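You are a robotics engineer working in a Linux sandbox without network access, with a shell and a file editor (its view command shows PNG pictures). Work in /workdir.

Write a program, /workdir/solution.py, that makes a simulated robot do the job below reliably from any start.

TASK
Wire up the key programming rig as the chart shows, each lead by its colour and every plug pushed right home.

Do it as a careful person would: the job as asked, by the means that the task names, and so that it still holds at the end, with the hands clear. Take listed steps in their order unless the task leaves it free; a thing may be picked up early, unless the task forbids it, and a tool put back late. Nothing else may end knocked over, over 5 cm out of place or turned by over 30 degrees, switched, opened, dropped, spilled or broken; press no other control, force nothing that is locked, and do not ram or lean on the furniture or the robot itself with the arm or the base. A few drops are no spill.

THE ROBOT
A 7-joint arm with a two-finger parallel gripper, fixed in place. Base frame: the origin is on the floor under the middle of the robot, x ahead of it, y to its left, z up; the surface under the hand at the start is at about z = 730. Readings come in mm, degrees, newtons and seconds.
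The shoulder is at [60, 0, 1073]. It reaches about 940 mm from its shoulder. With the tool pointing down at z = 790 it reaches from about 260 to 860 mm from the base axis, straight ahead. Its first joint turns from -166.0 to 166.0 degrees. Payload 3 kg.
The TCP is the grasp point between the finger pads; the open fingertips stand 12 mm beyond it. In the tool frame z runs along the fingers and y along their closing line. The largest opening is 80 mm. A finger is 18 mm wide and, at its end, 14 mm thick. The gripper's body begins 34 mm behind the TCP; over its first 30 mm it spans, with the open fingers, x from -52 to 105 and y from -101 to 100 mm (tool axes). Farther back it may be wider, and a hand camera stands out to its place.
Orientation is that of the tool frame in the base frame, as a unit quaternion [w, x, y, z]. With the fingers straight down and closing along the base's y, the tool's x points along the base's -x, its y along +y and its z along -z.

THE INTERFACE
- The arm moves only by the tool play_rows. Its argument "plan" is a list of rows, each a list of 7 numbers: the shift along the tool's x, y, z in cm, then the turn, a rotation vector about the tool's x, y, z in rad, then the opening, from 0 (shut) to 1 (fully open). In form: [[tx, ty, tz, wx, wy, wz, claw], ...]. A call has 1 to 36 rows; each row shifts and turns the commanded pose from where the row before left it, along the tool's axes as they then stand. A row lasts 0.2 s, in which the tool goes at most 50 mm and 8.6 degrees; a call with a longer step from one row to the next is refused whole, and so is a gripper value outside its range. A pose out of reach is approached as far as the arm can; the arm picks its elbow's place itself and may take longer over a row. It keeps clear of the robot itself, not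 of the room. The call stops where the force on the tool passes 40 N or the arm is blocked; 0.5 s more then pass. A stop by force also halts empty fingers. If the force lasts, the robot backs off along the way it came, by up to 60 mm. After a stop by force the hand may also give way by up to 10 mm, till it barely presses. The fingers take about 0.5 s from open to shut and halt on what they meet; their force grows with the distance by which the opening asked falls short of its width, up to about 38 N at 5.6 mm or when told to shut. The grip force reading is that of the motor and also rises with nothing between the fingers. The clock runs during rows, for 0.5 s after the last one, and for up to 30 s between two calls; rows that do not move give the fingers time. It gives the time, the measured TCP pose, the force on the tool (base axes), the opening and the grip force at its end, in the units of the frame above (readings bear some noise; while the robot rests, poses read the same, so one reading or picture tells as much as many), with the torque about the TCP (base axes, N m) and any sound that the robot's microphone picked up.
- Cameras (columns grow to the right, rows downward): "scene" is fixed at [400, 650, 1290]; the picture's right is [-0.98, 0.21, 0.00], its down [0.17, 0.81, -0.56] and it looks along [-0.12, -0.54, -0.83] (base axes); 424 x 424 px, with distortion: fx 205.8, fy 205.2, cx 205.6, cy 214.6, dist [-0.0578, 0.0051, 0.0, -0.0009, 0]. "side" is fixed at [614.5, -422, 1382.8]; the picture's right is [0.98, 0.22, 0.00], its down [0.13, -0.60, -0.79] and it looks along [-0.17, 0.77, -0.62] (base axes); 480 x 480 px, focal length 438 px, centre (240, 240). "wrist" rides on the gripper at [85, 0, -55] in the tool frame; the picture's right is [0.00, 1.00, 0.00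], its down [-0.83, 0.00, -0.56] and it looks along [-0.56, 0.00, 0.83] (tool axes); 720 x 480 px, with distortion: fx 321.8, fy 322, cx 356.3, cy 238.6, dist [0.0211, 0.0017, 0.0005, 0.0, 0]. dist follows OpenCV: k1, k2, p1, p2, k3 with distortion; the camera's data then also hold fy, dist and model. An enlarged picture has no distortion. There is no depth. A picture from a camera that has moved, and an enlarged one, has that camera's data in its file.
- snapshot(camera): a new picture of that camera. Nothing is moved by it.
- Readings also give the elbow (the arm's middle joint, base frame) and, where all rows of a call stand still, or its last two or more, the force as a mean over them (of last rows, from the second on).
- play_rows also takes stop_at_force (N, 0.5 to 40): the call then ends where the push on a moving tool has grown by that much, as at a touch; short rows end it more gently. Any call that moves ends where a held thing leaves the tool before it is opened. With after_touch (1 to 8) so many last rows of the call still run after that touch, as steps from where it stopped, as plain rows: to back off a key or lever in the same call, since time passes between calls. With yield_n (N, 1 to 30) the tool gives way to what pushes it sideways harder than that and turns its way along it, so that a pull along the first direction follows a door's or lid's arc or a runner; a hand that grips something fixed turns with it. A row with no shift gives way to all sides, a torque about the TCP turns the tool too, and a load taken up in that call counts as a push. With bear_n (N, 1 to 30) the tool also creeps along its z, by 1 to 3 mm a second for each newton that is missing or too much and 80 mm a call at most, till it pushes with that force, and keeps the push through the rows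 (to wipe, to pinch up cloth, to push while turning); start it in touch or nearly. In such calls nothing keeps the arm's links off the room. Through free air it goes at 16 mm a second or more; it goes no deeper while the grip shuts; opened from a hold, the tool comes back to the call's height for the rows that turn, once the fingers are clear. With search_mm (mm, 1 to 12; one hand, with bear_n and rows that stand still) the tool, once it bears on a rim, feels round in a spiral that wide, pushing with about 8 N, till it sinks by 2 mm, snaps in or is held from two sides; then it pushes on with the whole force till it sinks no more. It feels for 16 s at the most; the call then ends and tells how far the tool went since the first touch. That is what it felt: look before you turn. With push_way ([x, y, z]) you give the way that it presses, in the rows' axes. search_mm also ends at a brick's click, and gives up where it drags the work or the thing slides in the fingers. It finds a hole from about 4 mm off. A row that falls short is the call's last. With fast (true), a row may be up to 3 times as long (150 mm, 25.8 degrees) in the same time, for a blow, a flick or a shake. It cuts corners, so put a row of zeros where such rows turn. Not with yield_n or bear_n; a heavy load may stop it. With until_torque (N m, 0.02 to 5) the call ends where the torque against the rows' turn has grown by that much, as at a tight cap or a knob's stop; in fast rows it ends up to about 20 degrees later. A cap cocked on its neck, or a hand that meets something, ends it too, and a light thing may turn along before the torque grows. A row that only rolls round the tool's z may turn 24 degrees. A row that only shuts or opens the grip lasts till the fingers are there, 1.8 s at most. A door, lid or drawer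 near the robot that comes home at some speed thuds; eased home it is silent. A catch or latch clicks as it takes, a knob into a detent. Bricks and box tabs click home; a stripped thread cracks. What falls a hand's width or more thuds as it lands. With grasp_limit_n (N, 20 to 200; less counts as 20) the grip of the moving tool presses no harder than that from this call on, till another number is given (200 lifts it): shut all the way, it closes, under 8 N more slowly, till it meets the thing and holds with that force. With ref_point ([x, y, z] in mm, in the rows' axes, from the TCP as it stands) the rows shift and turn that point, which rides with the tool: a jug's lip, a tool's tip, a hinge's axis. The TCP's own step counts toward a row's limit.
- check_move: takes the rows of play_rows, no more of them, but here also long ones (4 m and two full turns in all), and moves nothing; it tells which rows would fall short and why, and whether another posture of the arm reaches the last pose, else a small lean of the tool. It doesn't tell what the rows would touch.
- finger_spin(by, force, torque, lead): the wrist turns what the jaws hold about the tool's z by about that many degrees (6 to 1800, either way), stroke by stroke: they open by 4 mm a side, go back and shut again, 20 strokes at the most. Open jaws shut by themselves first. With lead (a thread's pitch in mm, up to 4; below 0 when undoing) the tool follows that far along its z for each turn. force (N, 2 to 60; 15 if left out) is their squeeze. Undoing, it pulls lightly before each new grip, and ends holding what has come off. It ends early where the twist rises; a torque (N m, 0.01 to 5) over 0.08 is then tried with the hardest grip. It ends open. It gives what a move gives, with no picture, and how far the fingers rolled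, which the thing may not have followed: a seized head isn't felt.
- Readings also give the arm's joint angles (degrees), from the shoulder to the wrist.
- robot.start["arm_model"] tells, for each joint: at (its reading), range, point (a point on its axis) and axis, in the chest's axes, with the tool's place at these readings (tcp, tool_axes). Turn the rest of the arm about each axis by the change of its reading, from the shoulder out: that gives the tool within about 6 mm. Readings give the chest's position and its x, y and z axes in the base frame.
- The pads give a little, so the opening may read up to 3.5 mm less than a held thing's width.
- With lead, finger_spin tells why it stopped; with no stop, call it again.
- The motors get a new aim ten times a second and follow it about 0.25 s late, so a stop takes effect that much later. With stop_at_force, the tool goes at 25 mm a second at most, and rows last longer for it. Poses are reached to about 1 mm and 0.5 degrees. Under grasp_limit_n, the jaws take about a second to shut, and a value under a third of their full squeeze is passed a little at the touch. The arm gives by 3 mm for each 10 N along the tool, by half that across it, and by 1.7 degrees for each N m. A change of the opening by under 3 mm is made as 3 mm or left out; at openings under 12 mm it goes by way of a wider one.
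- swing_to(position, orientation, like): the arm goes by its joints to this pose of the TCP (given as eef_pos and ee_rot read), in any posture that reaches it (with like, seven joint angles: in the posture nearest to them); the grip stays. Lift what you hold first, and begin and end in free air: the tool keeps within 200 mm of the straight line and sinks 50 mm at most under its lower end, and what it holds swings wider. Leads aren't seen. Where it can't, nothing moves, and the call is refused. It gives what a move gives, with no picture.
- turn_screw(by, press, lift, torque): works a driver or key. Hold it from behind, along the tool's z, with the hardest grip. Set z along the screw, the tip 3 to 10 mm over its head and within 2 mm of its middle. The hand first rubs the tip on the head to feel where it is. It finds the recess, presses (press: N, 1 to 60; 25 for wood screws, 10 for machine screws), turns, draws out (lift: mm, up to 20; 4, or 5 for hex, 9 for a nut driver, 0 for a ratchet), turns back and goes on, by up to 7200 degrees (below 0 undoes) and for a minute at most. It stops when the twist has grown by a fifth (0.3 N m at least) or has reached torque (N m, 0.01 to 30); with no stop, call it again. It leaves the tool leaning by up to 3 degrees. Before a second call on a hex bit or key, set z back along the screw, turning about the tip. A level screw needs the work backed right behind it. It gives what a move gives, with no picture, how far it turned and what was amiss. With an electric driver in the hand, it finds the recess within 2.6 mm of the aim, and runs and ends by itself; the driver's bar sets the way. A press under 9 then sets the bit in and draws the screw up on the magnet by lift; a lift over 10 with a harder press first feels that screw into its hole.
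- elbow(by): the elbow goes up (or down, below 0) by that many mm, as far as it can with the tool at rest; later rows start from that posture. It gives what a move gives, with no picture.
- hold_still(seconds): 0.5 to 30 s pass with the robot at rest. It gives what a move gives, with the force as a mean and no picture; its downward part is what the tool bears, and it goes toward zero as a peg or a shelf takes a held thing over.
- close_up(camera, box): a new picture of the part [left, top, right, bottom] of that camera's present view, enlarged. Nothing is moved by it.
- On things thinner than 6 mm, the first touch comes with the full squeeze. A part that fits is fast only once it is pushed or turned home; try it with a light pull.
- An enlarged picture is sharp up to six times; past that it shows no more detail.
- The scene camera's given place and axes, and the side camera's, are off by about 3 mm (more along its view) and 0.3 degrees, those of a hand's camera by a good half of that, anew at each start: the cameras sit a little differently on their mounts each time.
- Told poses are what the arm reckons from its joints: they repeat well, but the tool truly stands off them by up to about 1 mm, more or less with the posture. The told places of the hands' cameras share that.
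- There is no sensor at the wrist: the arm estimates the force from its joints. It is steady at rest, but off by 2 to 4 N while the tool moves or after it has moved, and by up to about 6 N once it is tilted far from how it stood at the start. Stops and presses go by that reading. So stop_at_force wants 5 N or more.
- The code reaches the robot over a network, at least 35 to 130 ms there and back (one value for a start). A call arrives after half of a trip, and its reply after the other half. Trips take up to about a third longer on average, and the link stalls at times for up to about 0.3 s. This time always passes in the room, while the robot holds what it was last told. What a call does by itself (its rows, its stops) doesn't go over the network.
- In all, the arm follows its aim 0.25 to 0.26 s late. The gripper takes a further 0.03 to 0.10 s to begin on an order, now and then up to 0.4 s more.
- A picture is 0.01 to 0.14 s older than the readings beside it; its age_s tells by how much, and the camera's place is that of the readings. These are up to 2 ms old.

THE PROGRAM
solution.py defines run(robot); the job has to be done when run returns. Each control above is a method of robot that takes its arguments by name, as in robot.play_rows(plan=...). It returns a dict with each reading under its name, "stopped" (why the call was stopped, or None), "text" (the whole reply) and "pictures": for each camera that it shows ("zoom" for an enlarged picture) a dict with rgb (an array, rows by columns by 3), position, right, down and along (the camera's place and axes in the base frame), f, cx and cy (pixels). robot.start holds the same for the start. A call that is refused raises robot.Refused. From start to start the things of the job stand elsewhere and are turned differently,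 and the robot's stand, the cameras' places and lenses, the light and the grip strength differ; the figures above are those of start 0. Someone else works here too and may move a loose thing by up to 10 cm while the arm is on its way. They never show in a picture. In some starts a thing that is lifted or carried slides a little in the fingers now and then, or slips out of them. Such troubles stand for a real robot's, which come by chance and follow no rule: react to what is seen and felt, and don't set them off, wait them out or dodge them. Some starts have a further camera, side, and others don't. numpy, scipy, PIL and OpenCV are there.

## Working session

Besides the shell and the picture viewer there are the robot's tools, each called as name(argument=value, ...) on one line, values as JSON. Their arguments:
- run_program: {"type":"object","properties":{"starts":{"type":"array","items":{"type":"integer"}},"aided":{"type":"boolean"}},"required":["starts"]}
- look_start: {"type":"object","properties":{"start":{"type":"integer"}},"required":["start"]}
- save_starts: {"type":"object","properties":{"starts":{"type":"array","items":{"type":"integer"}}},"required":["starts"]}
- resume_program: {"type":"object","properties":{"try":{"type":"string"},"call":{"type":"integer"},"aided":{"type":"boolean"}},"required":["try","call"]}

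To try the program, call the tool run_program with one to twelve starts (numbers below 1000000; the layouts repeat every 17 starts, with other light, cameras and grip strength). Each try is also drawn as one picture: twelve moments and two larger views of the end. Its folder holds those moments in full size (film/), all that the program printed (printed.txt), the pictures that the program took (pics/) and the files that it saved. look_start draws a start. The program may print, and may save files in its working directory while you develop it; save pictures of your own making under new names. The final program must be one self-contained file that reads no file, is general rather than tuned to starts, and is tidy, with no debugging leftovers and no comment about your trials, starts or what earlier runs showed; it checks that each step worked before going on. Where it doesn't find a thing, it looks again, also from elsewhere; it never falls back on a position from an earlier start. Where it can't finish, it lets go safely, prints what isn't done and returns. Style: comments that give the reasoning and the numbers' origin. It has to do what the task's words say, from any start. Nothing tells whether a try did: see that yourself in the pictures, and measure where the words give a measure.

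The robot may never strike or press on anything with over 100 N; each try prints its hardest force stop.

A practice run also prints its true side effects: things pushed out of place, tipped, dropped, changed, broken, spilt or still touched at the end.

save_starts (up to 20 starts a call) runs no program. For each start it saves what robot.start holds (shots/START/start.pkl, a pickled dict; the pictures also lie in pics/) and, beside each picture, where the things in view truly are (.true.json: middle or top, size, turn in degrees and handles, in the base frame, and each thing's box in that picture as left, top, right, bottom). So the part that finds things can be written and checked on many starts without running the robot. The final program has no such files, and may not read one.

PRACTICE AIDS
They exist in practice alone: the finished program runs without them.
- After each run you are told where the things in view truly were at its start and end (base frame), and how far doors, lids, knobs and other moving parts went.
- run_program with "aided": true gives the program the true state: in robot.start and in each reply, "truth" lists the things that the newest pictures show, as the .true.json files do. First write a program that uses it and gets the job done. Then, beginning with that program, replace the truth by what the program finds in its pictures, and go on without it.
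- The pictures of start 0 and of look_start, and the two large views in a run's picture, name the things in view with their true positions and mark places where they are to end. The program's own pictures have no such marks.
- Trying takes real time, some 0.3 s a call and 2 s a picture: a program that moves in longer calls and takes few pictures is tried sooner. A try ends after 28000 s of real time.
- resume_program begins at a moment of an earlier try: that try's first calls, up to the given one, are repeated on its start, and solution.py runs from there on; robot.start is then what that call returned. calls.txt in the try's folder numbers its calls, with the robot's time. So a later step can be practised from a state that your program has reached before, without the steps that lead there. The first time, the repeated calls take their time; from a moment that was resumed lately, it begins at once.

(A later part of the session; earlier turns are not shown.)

```bash
cd /workdir && wc -l src/*.py dev.py && cat mk.sh && cat src/a_base.py
```

```text
  280 src/a_base.py
  124 src/b_rig.py
   37 src/bb_chart.py
  233 src/c_plug.py
   84 src/d_plan.py
  528 src/e_job.py
   27 dev.py
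 1313 total
#!/bin/bash
# dev build; with "final", the DEV lines are left out
cd /workdir
if [ "$1" = final ]; then cat src/*.py | grep -v '# DEV' > solution.py; else cat src/*.py dev.py $1 > solution.py; fi
python3 -m py_compile solution.py
from collections import Counter
from itertools import product

import cv2
import numpy as np
from scipy import ndimage
from scipy.optimize import least_squares
from scipy.spatial import ConvexHull
from scipy.spatial.transform import Rotation

UP = np.array([0.0, 0.0, 1.0])
SHOULDER = np.array([60.0, 0.0, 1073.0])
# The table's rough height; the fit of the rig gives the exact one.
TABLE = 730


class Trouble(Exception):
    """A step did not work; the message says which."""


def spin(axis, degrees):
    return Rotation.from_euler(axis, degrees, degrees=True).as_matrix()


def heading(degrees):
    return spin("z", degrees)[:, 0]


def wrap(degrees):
    return (degrees + 180.0) % 360.0 - 180.0


def tool_axes(yaw, pitch=0.0):
    """Fingers down, the camera behind them looking along `yaw`; `pitch` swings the tips ahead."""
    return spin("z", yaw) @ spin("y", -pitch) @ np.diag([-1.0, 1.0, -1.0])


class View:
    """A picture with its camera. `o` is the camera's place, the rows of `M` are its axes."""

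    def __init__(self, pic):
        self.rgb = pic["rgb"]
        self.o = np.array(pic["position"], float)
        left, _, right = np.linalg.svd(np.array([pic["right"], pic["down"], pic["along"]], float))
        self.M = left @ right
        self.K = np.array([[pic["f"], 0, pic["cx"]], [0, pic.get("fy", pic["f"]), pic["cy"]], [0, 0, 1.0]])
        self.dist = np.array(pic.get("dist", np.zeros(5)), float)

    def pixel(self, points):
        """Where points show; those far outside the view get a pixel outside the picture."""
        c = (np.asarray(points, float) - self.o) @ self.M.T
        ahead = c[..., 2] > 0.4 * np.linalg.norm(c, axis=-1)
        depth = np.where(ahead, c[..., 2], 1e9)
        x, y = c[..., 0] / depth, c[..., 1] / depth
        r2 = x * x + y * y
        k1, k2, p1, p2, k3 = self.dist
        gain = 1 + r2 * (k1 + r2 * (k2 + r2 * k3))
        col = (x * gain + 2 * p1 * x * y + p2 * (r2 + 2 * x * x)) * self.K[0, 0] + self.K[0, 2]
        row = (y * gain + 2 * p2 * x * y + p1 * (r2 + 2 * y * y)) * self.K[1, 1] + self.K[1, 2]
        return np.where(ahead[..., None], np.stack([col, row], -1), -999.0)

    def rays(self, pixels):
        flat = cv2.undistortPoints(np.asarray(pixels, float).reshape(-1, 1, 2), self.K, self.dist).reshape(-1, 2)
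        way = np.c_[flat, np.ones(len(flat))] @ self.M
        return way / np.linalg.norm(way, axis=1, keepdims=True)

    def shows(self, pixels, margin=0):
        rows, cols = self.rgb.shape[:2]
        return np.all((pixels >= margin) & (pixels <= np.array([cols, rows]) - 1 - margin), axis=-1)


def sample(image, pixels):
    """Values of an image at an (a, b, 2) array of pixels; zero outside it."""
    pixels = np.asarray(pixels, np.float32)
    return cv2.remap(image, pixels[..., 0], pixels[..., 1], cv2.INTER_LINEAR)


def edge_lines(view, ends, inside):
    """Middle, half length vector and outward normal, in pixels, of straight edges (n, 2, 3)."""
    pixels = view.pixel(ends)
    middle, half = pixels.mean(1), (pixels[:, 1] - pixels[:, 0]) / 2
    normal = half[:, ::-1] * [1, -1] / (np.linalg.norm(half, axis=1, keepdims=True) + 1e-9)
    normal *= np.sign(np.sum((middle - view.pixel(inside)) * normal, 1, keepdims=True))
    return middle, half, normal


def edge_profiles(image, middle, half, normal, reach):
    """The picture across each edge, inside first, as the mean along it: (n, 2 reach + 1, channels)."""
    along = np.linspace(-1, 1, 12)[None, :, None, None]
    across = np.arange(-reach, reach + 1)[None, None, :, None]
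    pixels = middle[:, None, None] + along * half[:, None, None] + across * normal[:, None, None]
    values = sample(image, pixels.reshape(-1, 2 * reach + 1, 2))
    return values.reshape(len(middle), 12, 2 * reach + 1, -1).mean(1)


def peak(response):
    """Place of each row's maximum from the row's middle, to a fraction of a pixel, and its height."""
    rows = np.arange(len(response))
    top = np.clip(response.argmax(1), 1, response.shape[1] - 2)
    before, at, after = (response[rows, top + k] for k in (-1, 0, 1))
    shift = np.clip((after - before) / 2 / np.maximum(2 * at - before - after, 1e-6), -1, 1)
    return top + shift - (response.shape[1] - 1) / 2, at


def light_to_dark(profiles):
    return -ndimage.gaussian_filter1d(profiles.min(2), 1.2, axis=1, order=1, mode="nearest")


def fit_outline(views, outline, place, axes, reaches, spread, contrast=light_to_dark):
    """Moves a thing until its edges lie on those in the pictures: its place, axes and the edges' misses.

    outline(eye) gives the edges (n, 2, 3) that show from `eye` and a point inside each, in the
    thing's own frame. `spread` is how far it may be from the given pose (three times mm, three
    times degrees). The search narrows through `reaches` (mm). A miss is 1 mm at most.
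    """
    def posed(x, points):
        return place + (x[:3] + Rotation.from_rotvec(x[3:], degrees=True).apply(points.reshape(-1, 3))
                        ).reshape(points.shape) @ axes.T

    x = np.zeros(6)
    for reach in reaches:
        seen = []
        for view in views:
            eye = Rotation.from_rotvec(x[3:], degrees=True).inv().apply((view.o - place) @ axes - x[:3])
            ends, inside = outline(eye) if callable(outline) else outline[view]
            middle, half, normal = edge_lines(view, posed(x, ends), posed(x, inside))
            scale = view.K[0, 0] / ((posed(x, ends).mean((0, 1)) - view.o) @ view.M[2])
            profiles = edge_profiles(view.rgb.astype(np.float32), middle, half, normal, int(reach * scale) + 3)
            offset, height = peak(contrast(profiles))
            # An edge of under 1.5 grey levels a pixel is grain.
            seen.append((view, ends, inside, middle + offset[:, None] * normal, scale,
                         (height > 1.5) & view.shows(middle, 4)))
        clear = np.concatenate([entry[-1] for entry in seen])

        def misses(x):
            result = []
            for view, ends, inside, found, scale, _ in seen:
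                middle, _, normal = edge_lines(view, posed(x, ends), posed(x, inside))
                result.append(np.sum((found - middle) * normal, 1) / scale)
            return np.concatenate(result)

        def cost(x):
            miss = misses(x)[clear] / (reach / 6)
            return np.r_[np.sign(miss) * np.sqrt(np.log1p(miss ** 2)), x / spread]

        x = least_squares(cost, x, x_scale=np.minimum(spread, 1)).x
    turned = axes @ Rotation.from_rotvec(x[3:], degrees=True).as_matrix()
    return place + axes @ x[:3], turned, np.where(clear, np.minimum(np.abs(misses(x)), 1), 1)


def after_row(place, axes, row):
    return place + axes @ row[:3] * 10, axes @ Rotation.from_rotvec(row[3:6]).as_matrix()


def bearing(place):
    return np.degrees(np.arctan2(place[1] - SHOULDER[1], place[0] - SHOULDER[0]))


class Arm:
    """Moves given as (place, yaw, pitch) in the base frame, and the hand camera."""

    def __init__(self, robot):
        self.robot = robot
        self.state = robot.start
        self.claw = min(1.0, self.state["opening"] / 80)
        self.aim, self.aim_axes = self.place, self.axes
        self.mount_error = np.zeros(3)
        self.heard = ""
        self.lens = View(robot.start["pictures"]["wrist"])

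    @property
    def place(self):
        return np.array(self.state["eef_pos"], float)

    @property
    def axes(self):
        w, x, y, z = self.state["ee_rot"]
        return Rotation.from_quat([x, y, z, w]).as_matrix()

    @property
    def force(self):
        return np.array(self.state["force"], float)

    @property
    def pose(self):
        """The commanded pose."""
        yaw = np.degrees(np.arctan2(-self.aim_axes[0, 1], self.aim_axes[1, 1]))
        return self.aim, yaw, np.degrees(np.arcsin(-self.aim_axes[2, 0]))

    def rows(self, poses, step):
        """Rows from the commanded pose through `poses`, at most `step` mm and 8 degrees each.

        The hand turns the way that never points it back at the shoulder, where the last joint ends.
        The robot rounds what it is sent, so each row is rounded here and the next makes up for it.
        """
        marks = [np.r_[place, bearing(place) + wrap(yaw - bearing(place)), pitch]
                 for place, yaw, pitch in (self.pose, *poses)]
        place, axes, rows = self.aim, self.aim_axes, []
        for start, goal in zip(marks, marks[1:]):
            way = goal - start
            count = int(np.ceil(max(np.linalg.norm(way[:3]) / step, np.linalg.norm(way[3:]) / 7.5, 1)))
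            for mark in np.linspace(start, goal, count + 1)[1:]:
                turn = Rotation.from_matrix(axes.T @ tool_axes(*mark[3:])).as_rotvec()
                turn *= min(1, 0.145 / (np.linalg.norm(turn) + 1e-9))
                rows.append(np.r_[np.round((mark[:3] - place) @ axes / 10, 2), np.round(turn, 3), self.claw].tolist())
                place, axes = after_row(place, axes, rows[-1])
        return rows

    def play(self, rows, **options):
        """Runs rows and keeps track of the commanded pose. True if all of them were reached."""
        self.heard = ""
        for first in range(0, len(rows), 36):
            part = rows[first:first + 36]
            self.state = self.robot.play_rows(plan=part, **options)
            self.heard += " ".join(line for line in self.state["text"].splitlines() if line.startswith("heard"))
            if self.state["stopped"] or "out of reach" in self.state["text"]:
                self.aim, self.aim_axes = self.place, self.axes
                return False
            for row in part:
                self.aim, self.aim_axes = after_row(self.aim, self.aim_axes, row)
        return True

    def move(self, *poses, step=45, **options):
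        return self.play(self.rows(poses, step), **options)

    def rise(self, by, **options):
        place, yaw, pitch = self.pose
        return self.move((place + by * UP, yaw, pitch), **options)

    def fly(self, *poses, **options):
        """A move through free air. After a stop the commanded pose is only roughly known; here the readings correct it."""
        reached = self.move(*poses, **options)
        if np.linalg.norm(self.place - self.aim) > 2:
            log("  resync", self.place - self.aim)  # DEV
            self.aim = self.place
            reached = reached and self.move(poses[-1], **options)
        return reached

    def straighten(self):
        """Brings the elbow back over the line to the hand, since it drifts aside from move to move."""
        place, yaw, pitch = self.pose
        x, y, z, w = Rotation.from_matrix(tool_axes(yaw, pitch)).as_quat()
        way = bearing(place)
        try:
            self.state = self.robot.swing_to(position=np.round(place, 1).tolist(), orientation=[w, x, y, z],
                                             like=[way, 10, 0, 120, 0, 70, wrap(way - yaw)])
            self.aim, self.aim_axes = np.round(place, 1), tool_axes(yaw, pitch)
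            if self.state["stopped"]:
                self.aim, self.aim_axes = self.place, self.axes
            rep(self, "swing")  # DEV
        except self.robot.Refused:
            log("swing refused")  # DEV
            self.state = self.robot.elbow(by=200)

    def grip(self, opening, **options):
        self.claw = opening / 80
        self.play([[0, 0, 0, 0, 0, 0, self.claw]], **options)

    def look(self, at=None, zoom=1):
        """A hand-camera view, enlarged `zoom` times about the point `at`."""
        if zoom == 1:
            view = View(self.robot.snapshot(camera="wrist")["pictures"]["wrist"])
        else:
            size = np.array(self.lens.rgb.shape[1::-1])
            half = size / zoom / 2
            middle = np.clip(self.camera().pixel(at), half, size - half)
            box = [int(round(x)) for x in (*(middle - half), *(middle + half))]
            view = View(self.robot.close_up(camera="wrist", box=box)["pictures"]["zoom"])
        view.o = view.o + self.axes @ self.mount_error
        return view

    def camera(self):
        """The hand camera as it stands now, without taking a picture."""
        self.lens.o = self.place + self.axes @ (CAMERA_PLACE + self.mount_error)
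        self.lens.M = CAMERA_AXES @ self.axes.T
        return self.lens


CAMERA_PLACE = np.array([85.0, 0.0, -55.0])
CAMERA_AXES = np.array([[0, 1, 0], [-0.8264, 0, -0.5631], [-0.5631, 0, 0.8264]])
```

```bash
cd /workdir && cat src/b_rig.py src/bb_chart.py
```

```text
def guess_rig(views):
    """The rig to about 20 mm, from its blue, red and green cases in a row, and a score: 0.25 or more if it is in view."""
    cell = 10
    x, y = np.meshgrid(np.arange(-1000, 1100, cell), np.arange(-1000, 1000, cell))
    points = np.stack([x, y, np.full(x.shape, TABLE + 65)], -1).astype(float)
    total, seen = np.zeros(x.shape + (3,), np.float32), np.zeros(x.shape, np.float32)
    for view in views:
        r, g, b = cv2.split(view.rgb.astype(np.float32) + 8)
        hues = np.stack([(b > 1.35 * r) & (b > 1.1 * g), (r > 1.55 * g) & (r > 1.55 * b),
                         (g > 1.2 * r) & (g > 1.1 * b)], -1)
        pixels = view.pixel(points)
        total += sample(hues.astype(np.float32), pixels)
        seen += view.shows(pixels)
    share = total / np.maximum(seen, 1)[..., None]
    share[np.hypot(x - SHOULDER[0], y) > 930] = 0
    share = cv2.GaussianBlur(share, (0, 0), 2)
    guesses = []
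    for yaw in range(0, 360, 3):
        def at(hue, along):
            shift = (along * heading(yaw - 90) + 30 * heading(yaw)) / cell
            return cv2.warpAffine(share[..., hue], np.array([[1, 0, -shift[0]], [0, 1, -shift[1]]]), x.shape[::-1])
        score = np.cbrt((at(0, 82) + at(0, 142)) * (at(1, 321) + at(1, 381)) * at(2, 565) / 4)
        score *= np.maximum(0, 1 - 2 * (at(0, 231) + at(1, 231) + at(1, 473)))
        best = np.unravel_index(score.argmax(), score.shape)
        guesses.append((Rig(np.array([x[best], y[best], TABLE], float), yaw), score[best]))
    return max(guesses, key=lambda guess: guess[1])


# The rig's sockets from left to right: mm along its front, measured from the first.
SOCKETS = np.array([0, 70, 112, 154, 210.4, 252.4, 308.9, 350.9, 392.9, 452.1, 494.1, 565.2])
SOCKET_HEIGHT = 42.4
# The table ends this far in front of the rig.
TABLE_EDGE = 280


class Rig:
    """The rig's frame: `u` along its front from the first socket, `d` out from it, `h` over the table."""

    def __init__(self, origin, yaw):
        self.origin, self.yaw = origin, yaw
        self.along, self.into = heading(yaw - 90), heading(yaw)

    def point(self, u, d, h):
        return self.origin + np.multiply.outer(u, self.along) - np.multiply.outer(d, self.into) + np.multiply.outer(h, UP)

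    def local(self, points):
        return (points - self.origin) @ np.array([self.along, -self.into, UP]).T


def plate_pixels(view):
    """Middles of the socket plates: light convex patches with one dark hole in the centre."""
    light, middles = view.rgb.min(2), []
    for level in range(50, 230, 10):
        outlines, tree = cv2.findContours((light > level).astype(np.uint8), cv2.RETR_CCOMP, cv2.CHAIN_APPROX_NONE)
        for outline, (_, _, child, parent) in zip(outlines, [] if tree is None else tree[0]):
            if parent >= 0 or child < 0 or tree[0][child][0] >= 0:
                continue
            plate, hole = cv2.moments(outline), cv2.moments(outlines[child])
            area = plate["m00"]
            if area < 150 or not 0.02 < hole["m00"] / area < 0.4 or area < 0.93 * cv2.contourArea(cv2.convexHull(outline)):
                continue
            centre, middle = (np.array([m["m10"], m["m01"]]) / m["m00"] for m in (plate, hole))
            if np.linalg.norm(centre - middle) < 0.08 * np.sqrt(area):
                middles.append(middle)
    middles, result = np.array(middles).reshape(-1, 2), []
    while len(middles):
        same = np.linalg.norm(middles - middles[0], axis=1) < 4
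        result.append(middles[same].mean(0))
        middles = middles[~same]
    return np.array(result).reshape(-1, 2)


def fit_rig(views, guess):
    """The rig whose sockets lie on the sight lines to the plates, or None if too few do."""
    lines = [(view.o, ray) for view in views for pixel in plate_pixels(view) for ray in view.rays(pixel)]
    if len(lines) < 12:
        return None
    eyes, rays = np.array(lines).transpose(1, 0, 2)

    def gaps(x):
        to = Rig(x[:3], x[3]).point(SOCKETS, 0, SOCKET_HEIGHT)[None] - eyes[:, None]
        across = np.cross(to, rays[:, None])
        return across[np.arange(len(eyes)), np.linalg.norm(across, axis=2).argmin(1)]

    # The guess may be 20 mm and some degrees off, which is half the sockets' pitch: try several starts.
    starts = [np.r_[Rig(guess.point(282 + u, d, 0), guess.yaw + turn).point(-282, 0, 0), guess.yaw + turn]
              for u in range(-40, 41, 8) for d in range(-40, 41, 10) for turn in range(-9, 10, 3)]
    starts.sort(key=lambda x: np.minimum(np.linalg.norm(gaps(x), axis=1), 12).sum())
    fits = [least_squares(lambda x: gaps(x).ravel(), x, loss="cauchy", f_scale=1.5) for x in starts[:6]]
    best = min(fits, key=lambda fit: fit.cost).x
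    return Rig(best[:3], best[3]) if np.sum(np.linalg.norm(gaps(best), axis=1) < 2.5) >= 12 else None


def pad_edges(side, opening):
    """Where a dark pad meets its white finger, in the tool frame, and points on the white side."""
    y = side * (opening / 2 + 8.3)
    ends = [[[10.85, y, z], [10.85, y, z + 4]] for z in (-5, -0.5)] + [[[x, y, -6.5], [x - 4, y, -6.5]] for x in (9.1, 4.6)]
    return np.array(ends, float), np.array([[10.85, y + 3 * side, -0.5]] * 2 + [[6, y + 3 * side, -9.5]] * 2, float)


def calibrate(arm):
    """Finds how the hand camera sits on its mount from its view of the open fingers."""
    arm.mount_error = np.zeros(3)
    shapes = {}
    for side in (-1, 1):
        view = arm.look(arm.place + arm.axes @ [9, side * 49, 3], 4)
        view.o, view.M = CAMERA_PLACE, CAMERA_AXES
        shapes[view] = pad_edges(side, arm.state["opening"])
    shift, _, misses = fit_outline(list(shapes), shapes, np.zeros(3), np.eye(3), [7, 2, 0.7], [20] * 3 + [0.01] * 3)
    if misses.mean() < 0.2:
        arm.mount_error = -shift
    return misses.mean() < 0.2


def fit_socket(view, rig, socket):
    """Where a close view shows a socket, from the edges of its 24 x 22 mm plate; None if it doesn't."""
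    sides = [[[0, 12 * s, z], [0, 12 * s, z + 4]] for s in (-1, 1) for z in (-8, -4, 0, 4)]
    sides += [[[0, y, 11 * s], [0, y + 4, 11 * s]] for s in (-1, 1) for y in (-8, -4, 0, 4)]
    plate = {view: (np.array(sides, float), np.zeros((len(sides), 3)))}
    place, _, misses = fit_outline([view], plate, rig.point(SOCKETS[socket], 0, SOCKET_HEIGHT), spin("z", rig.yaw),
                                   [2.5, 1, 0.6], [0.4, 3, 3, 0.1, 0.1, 0.1])
    return place if np.mean(misses < 0.3) > 0.6 else None


# The chart's line colours, as log ratios of red, green and blue to its paper.
INKS = {"white": (0, 0, 0), "black": (-1.1, -1.1, -1.0), "blue": (-1.0, -0.7, 0), "red": (-0.1, -1.0, -1.0),
        "green": (-1.0, -0.35, -0.8), "yellow": (0, -0.1, -1.0)}


def read_chart(view, rig, width):
    """For each colour the two sockets that the chart joins, counted from the left; None if it isn't clear.

    The chart draws the cases in the rig's order, with a line of `width` pixels leaving each
    socket. Every picture row that cuts twelve such lines, two of each colour, casts a vote.
    """
    light = np.log(view.rgb.astype(np.float32) + 10)[:, ::1 if view.M[0] @ rig.along > 0 else -1]
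    cols, rows = np.meshgrid(np.arange(light.shape[1]), np.arange(0, light.shape[0], 2))
    votes = Counter()
    # The chart may stand a few degrees askew.
    for slope in (-0.06, -0.03, 0, 0.03, 0.06):
        cut = sample(cv2.blur(light, (1, 3)), np.stack([cols, rows + slope * (cols - cols.mean())], -1))
        paper = cv2.morphologyEx(cut, cv2.MORPH_CLOSE, np.ones((1, 2 * round(width) + 1)))
        # A white line shows only by its dark rims, which the closing joins.
        inked = cv2.morphologyEx(((paper - cut).max(2) > 0.12).astype(np.uint8), cv2.MORPH_CLOSE, np.ones((1, round(width) | 1)))
        for marks, ratios, line in zip(inked, cut - paper, cut):
            runs = np.flatnonzero(np.diff(marks, prepend=0, append=0)).reshape(-1, 2)
            # A line has the same paper on both sides, which the chart's edge has not.
            middles = [(start + end) // 2 for start, end in runs if 0.7 * width < end - start < 1.9 * width
                       and np.abs(line[max(start - 2, 0)] - line[min(end + 1, len(line) - 1)]).max() < 0.12]
            names = [min(INKS, key=lambda name: np.linalg.norm(ratios[middle] - INKS[name])) for middle in middles]
            for first in range(len(middles) - 11):
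                gaps, twelve = np.diff(middles[first:first + 12]), names[first:first + 12]
                if gaps.max() < 2.2 * gaps.min() and sorted(twelve) == sorted(2 * list(INKS)):
                    votes[tuple(twelve)] += 1
    ranked = votes.most_common(2) + [((), 0)] * 2
    log("chart", [(" ".join(n[:3] for n in k), v) for k, v in ranked[:2]])  # DEV
    if ranked[0][1] < 10 + 4 * ranked[1][1]:
        return None
    return {colour: tuple(k for k, name in enumerate(ranked[0][0]) if name == colour) for colour in INKS}
```

```bash
cd /workdir && cat src/c_plug.py
```

```text
# Length of each lead's metal tips in mm.
TIPS = {"white": 9, "blue": 13, "black": 10, "red": 10, "yellow": 14, "green": 30}
# Half the length, width and height of a plug's body, and the radius of its edges.
BODY, ROUND = np.array([16.0, 8.6, 7.6]), 2.7


def table_colour(view, rig):
    """The median colour of the table in front of the rig, which measures this picture's light."""
    u, d = np.meshgrid(np.arange(-50, 750, 4.0), np.arange(30, 280, 4.0))
    pixels = view.pixel(rig.point(u, d, 0))
    return np.median(sample(view.rgb, pixels)[view.shows(pixels)], 0)


def likeness(rgb, table):
    """For each lead colour, how much each pixel looks like it (0 to 1).

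    Log ratios to the table's colour take out exposure and colour cast; each limit lies about
    halfway between the lead's colour and the nearest other one.
    """
    r, g, b = np.moveaxis(np.log((rgb.astype(np.float32) + 10) / (table + 10).astype(np.float32)), -1, 0)

    def over(value, limit, width):
        return np.clip((value - limit) / width + 0.5, 0, 1)

    grey = over(b - g, 0.11, 0.1) * over(0.48, b - g, 0.1) * over(0.18, np.abs(r - g + 0.15), 0.1)
    return {"red": over(r - g, 0.1, 0.1) * over(r + b - 2 * g, 0.3, 0.2),
            "green": over(g - r, 0.5, 0.3) * over(0.2, b - g, 0.2),
            "blue": over(b - g, 0.5, 0.15),
            "yellow": over(g - b, 0.25, 0.25) * over(0.3, np.abs(r - g), 0.1) * over(g, -0.5, 0.3),
            "white": grey * over(g, -0.2, 0.2),
            "black": grey * over(-0.4, g, 0.2) * over(-0.06, r - g, 0.05)}


class Plug:
    """A plug on the table: its body's middle, the way its tip points, and how well it matched."""

    def __init__(self, colour, middle, yaw, score):
        self.colour, self.middle, self.yaw, self.score = colour, middle, yaw, score

    def near(self, others, distance):
        return [other for other in others if np.linalg.norm(other.middle - self.middle) < distance]

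    def among(self, others):
        """Whether its middle lies in one of the others, which makes it a second match of the same plug."""
        return any(np.all(np.abs((self.middle - other.middle) @ spin("z", other.yaw))[:2] < (28, 13)) for other in others)


def plug_scores(view, like, middles, yaws):
    """How well a plug lying at each pose explains a likeness picture: 1 at best."""
    body = [[x, y, 0] for x in (-14, -9, -3, 3, 9, 14) for y in (-6.5, 0, 6.5)]
    neck = [[x, y, 0] for x, y in ((-19, -2), (-19, 2), (-23, 0), (-27, 0), (-31, 0), (-36, 0))]
    # Just outside the body: x, y and the outward direction.
    rim = np.array([[x, 10.5 * s, 0, s] for x in (-12, -6, 0, 6, 12) for s in (-1, 1)]
                   + [[18, y, 1, 0] for y in (-7, -3, 3, 7)]
                   + [[x, 8 * s, -1, 0] for x in (-19, -26, -33) for s in (-1, 1)])
    axes = spin("z", np.reshape(yaws, (-1, 1)))
    eye = np.einsum("ni,nij->nj", view.o - middles, axes)
    # The outline runs along the foot of the sides that face the camera and along the top of the others.
    level = np.where(eye[:, :2] @ rim[:, 2:].T > 0, -BODY[2], BODY[2]) * 0.8
    around = np.concatenate([np.broadcast_to(rim[:, :2], level.shape + (2,)), level[..., None]], -1)

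    def mean(points):
        return sample(like, view.pixel(middles[:, None] + points @ axes.transpose(0, 2, 1))).mean(1)

    return 0.75 * mean(np.array(body, float)) + 0.25 * mean(np.array(neck, float)) - 1.3 * mean(around)


def settle_plug(view, like, colour, middle, yaws):
    """The best matching plug near `middle`, by a search that narrows in three rounds."""
    for step, turn in ((3, 0), (1.2, 3), (0.4, 1)):
        x, y, yaw = (grid.ravel() for grid in np.meshgrid(*[np.arange(-2, 3) * step] * 2, yaws if turn == 0 else
                                                          yaws + np.arange(-3, 4) * turn))
        middles = middle + np.c_[x, y, 0 * x]
        scores = plug_scores(view, like, middles, yaw)
        middle, yaws = middles[scores.argmax()], yaw[scores.argmax()]
    return Plug(colour, middle, yaws, scores.max())


def thick(mask):
    """The parts of a map that are 9 mm wide or more: plugs and boxes, but not the 4 mm cords."""
    disc = cv2.getStructuringElement(cv2.MORPH_ELLIPSE, (9, 9))
    return cv2.morphologyEx(mask.astype(np.uint8), cv2.MORPH_OPEN, disc) > 0


class Ground:
    """The table in front of the rig as one hand-camera view shows it, in cells of 1 mm."""

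    U, D = np.meshgrid(np.arange(-200, 800.0), np.arange(0, TABLE_EDGE))

    def __init__(self, view, rig):
        self.view, self.rig = view, rig
        self.table = table_colour(view, rig)
        self.likes = likeness(cv2.GaussianBlur(view.rgb, (0, 0), 0.7), self.table)
        self.points = rig.point(self.U, self.D, 5)
        pixels = view.pixel(self.points)
        # The fingers fill the picture from 14.5 degrees below its middle on.
        sight = (self.points - view.o) @ view.M.T
        self.seen = view.shows(pixels) & (sight[..., 1] < 0.258 * sight[..., 2])
        self.maps = {colour: sample(like, pixels) * self.seen for colour, like in self.likes.items()}
        self.busy = np.max(list(self.maps.values()), 0)

    def plugs(self, colour):
        """The plugs of this colour that lie in the view, best match first."""
        # A plug fills a square of 13 mm, of which a cord fills a third; only a box fills one of 41 mm.
        full = cv2.blur(self.maps[colour], (13, 13))
        boxes = cv2.dilate((cv2.blur(self.busy, (41, 41)) > 0.85).astype(np.uint8), np.ones((41, 41)))
        spots = np.argwhere((full > 0.62) & (boxes == 0))
        full, found, plugs = cv2.blur(full, (11, 11)), [], []
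        while len(spots):
            spot = spots[full[tuple(spots.T)].argmax()]
            spots = spots[np.linalg.norm(spots - spot, axis=1) > 12]
            middle = self.rig.point(self.U[tuple(spot)], self.D[tuple(spot)], BODY[2])
            found.append(settle_plug(self.view, self.likes[colour], colour, middle, np.arange(0, 360, 15.0)))
        for plug in sorted(found, key=lambda plug: -plug.score):
            ends = [self.cell(plug.middle + x * heading(plug.yaw)) for x in (-30, 0, 12)]
            if plug.score > 0.5 and all(self.seen[end] for end in ends) and not plug.among(plugs):
                plugs.append(plug)
        return plugs

    def room(self, plug=None):
        """How far each cell is from the nearest solid thing other than `plug`; below 0 inside one."""
        busy = self.busy > 0.5
        if plug is not None:
            x, y, _ = np.moveaxis((self.points - plug.middle) @ spin("z", plug.yaw), -1, 0)
            busy &= (np.abs(y) > BODY[1] + 3) | (np.abs(x) > 30)
        solid = thick(busy).astype(np.uint8)
        # Metal tips take on the colours round them, so they are drawn in from where their plugs lie.
        for other in (other for colour in TIPS for other in self.plugs(colour) if plug is None or not other.among([plug])):
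            tip = np.array([[x, y, 0] for x in range(TIPS[other.colour]) for y in range(-2, 3)]) + [BODY[0], 0, 0]
            solid[self.cell(other.middle + tip @ spin("z", other.yaw).T)] = 1
        return cv2.distanceTransform(1 - solid, cv2.DIST_L2, 3) - cv2.distanceTransform(solid, cv2.DIST_L2, 3)

    def cords(self, colour):
        """Points on the cords of this colour, 5 mm apart at most, and the way the cord runs at each."""
        ground = self.maps[colour]
        du, dd = (ndimage.gaussian_filter(ground, 1.2, order=order) for order in ((0, 1), (1, 0)))
        # Doubling the slope's angle makes the two edges of a cord agree.
        across = ndimage.gaussian_filter((du - 1j * dd) ** 2, 4)
        plain = np.abs(across) > 0.7 * ndimage.gaussian_filter(du ** 2 + dd ** 2, 4)
        ridge = ndimage.gaussian_filter(ground, 1.5)
        on = plain & (ridge > 0.55) & (ridge == ndimage.maximum_filter(ridge, 3)) & ~thick(ground > 0.5)
        return self.points[on], self.rig.yaw + np.degrees(np.angle(across[on])) / 2

    def cell(self, points):
        u, d, _ = np.moveaxis(self.rig.local(points), -1, 0)
        return (np.clip(np.round(d), 0, len(self.U) - 1).astype(int),
                np.clip(np.round(u - self.U[0, 0]), 0, self.U.shape[1] - 1).astype(int))


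def plug_outline(eye, body=BODY):
    """The silhouette of a plug's rounded body from `eye`, as short edges, leaving out where the cord leaves."""
    corners = (body - ROUND) * np.array([[x, y, z] for x in (-1, 1) for y in (-1, 1) for z in (-1, 1)])
    rays = corners - eye
    flat = (rays / -(rays @ eye)[:, None]) @ np.linalg.svd(eye[None])[2][1:].T
    hull = corners[ConvexHull(flat).vertices]
    sides = np.roll(hull, -1, 0) - hull
    normals = np.cross(sides, hull - eye)
    normals *= np.sign(np.sum(normals * hull, 1, keepdims=True)) / np.linalg.norm(normals, axis=1, keepdims=True)
    marks = []
    for corner, side, normal, before in zip(hull, sides, normals, np.roll(normals, 1, 0)):
        count = int(np.linalg.norm(np.cross(side, eye)) / np.linalg.norm(eye) / 1.5) + 1
        marks += [(corner + side * (k + 0.5) / count, normal) for k in range(count)]
        if normal @ before < 0.7:
            marks += [(corner, normal * share + before * (1 - share)) for share in (0.33, 0.67)]
    core, normal = np.array(marks).transpose(1, 0, 2)
    normal /= np.linalg.norm(normal, axis=1, keepdims=True)
    points = core + ROUND * normal
    along = np.cross(normal, points - eye)
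    along *= 0.35 / np.linalg.norm(along, axis=1, keepdims=True)
    free = (points[:, 0] > 0) | (np.abs(points[:, 1]) > 4.6)
    return np.stack([points - along, points + along], 1)[free], core[free]


def any_step(profiles):
    return np.linalg.norm(ndimage.gaussian_filter1d(profiles, 1.2, axis=1, order=1, mode="nearest"), axis=2)


def slopes(view):
    return [ndimage.gaussian_filter(view.rgb.astype(np.float32), (2, 2, 0), order=order) for order in ((0, 1, 0), (1, 0, 0))]


def outline_scores(view, slope, place, axes, body, shifts):
    """How well a plug's outline lies on the picture's edges (0 to 1), for each of its shifts from a pose."""
    ends, inside = (place + points @ axes.T for points in plug_outline((view.o - place) @ axes, body))
    normal = edge_lines(view, ends, inside)[2]
    pixels = view.pixel(ends.mean(1) + shifts[:, None])
    step = np.linalg.norm(sum(sample(slope[k], pixels) * normal[:, k, None] for k in (0, 1)), axis=2)
    # Edges across the plug are few, but they alone tell where it is along its length.
    weight = 1 + 2 * np.abs(normal[:, 1])
    return (step / (step + 4)) @ weight / weight.sum()


def fit_held(views, place, axes, body):
    """The pose of a plug between the pads, near the given one, and the share of its outline that shows.

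    The views and the pose are in the tool frame. The plug's edges stay put from view to view and
    those of the background do not. The pads leave the plug free only to slide and tip in their
    plane, so that plane is searched first.
    """
    shifts = np.array(list(product(np.arange(-10, 10.1, 0.5), (-0.3, 0, 0.3), np.arange(-7, 7.1, 0.5)))) @ axes.T
    pictures, best = [(view, slopes(view)) for view in views], []
    for tip in np.arange(-24, 25, 2):
        turned = axes @ spin("y", tip)
        score = np.mean([outline_scores(*picture, place, turned, body, shifts) for picture in pictures], 0)
        best.append((score.max() - abs(tip) / 1000, place + shifts[score.argmax()], turned))
    _, place, axes = max(best, key=lambda entry: entry[0])
    place, axes, misses = fit_outline(views, lambda eye: plug_outline(eye, body), place, axes, [0.7, 0.4, 0.3],
                                      [3, 3, 3, 0.3, 6, 0.3], any_step)
    return place, axes, np.mean(misses < 0.2)


def colour_shares(view, table, middle, axes):
    """How much the top of a plug at this pose looks like each lead colour."""
    top = np.array([list(product(range(-10, 11, 2), range(-4, 5, 2), [BODY[2]]))])
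    likes = likeness(sample(view.rgb, view.pixel(middle + top @ axes.T)), table)
    return {colour: like.mean() for colour, like in likes.items()}


# A plug that is right home has its middle this far from the front of its case.
HOME = 15


def fit_seated(view, rig, socket, colour):
    """How far a plug stands out from being home in a socket; None if no plug of this colour is in it."""
    outs = np.array(list(product(np.arange(-3, TIPS[colour] + 3, 0.25), np.arange(-1, 1.1, 0.25))))
    home, axes = rig.point(SOCKETS[socket], HOME, SOCKET_HEIGHT), spin("z", rig.yaw)
    scores = outline_scores(view, slopes(view), home, axes, BODY, outs @ [-rig.into, rig.along])
    out = outs[scores.argmax(), 0]
    share = colour_shares(view, table_colour(view, rig), home - out * rig.into, axes)[colour]
    log("  seated", socket, "out", out, "score", scores.max(), "colour", share)  # DEV
    return out if scores.max() > 0.4 and share > 0.3 else None
```

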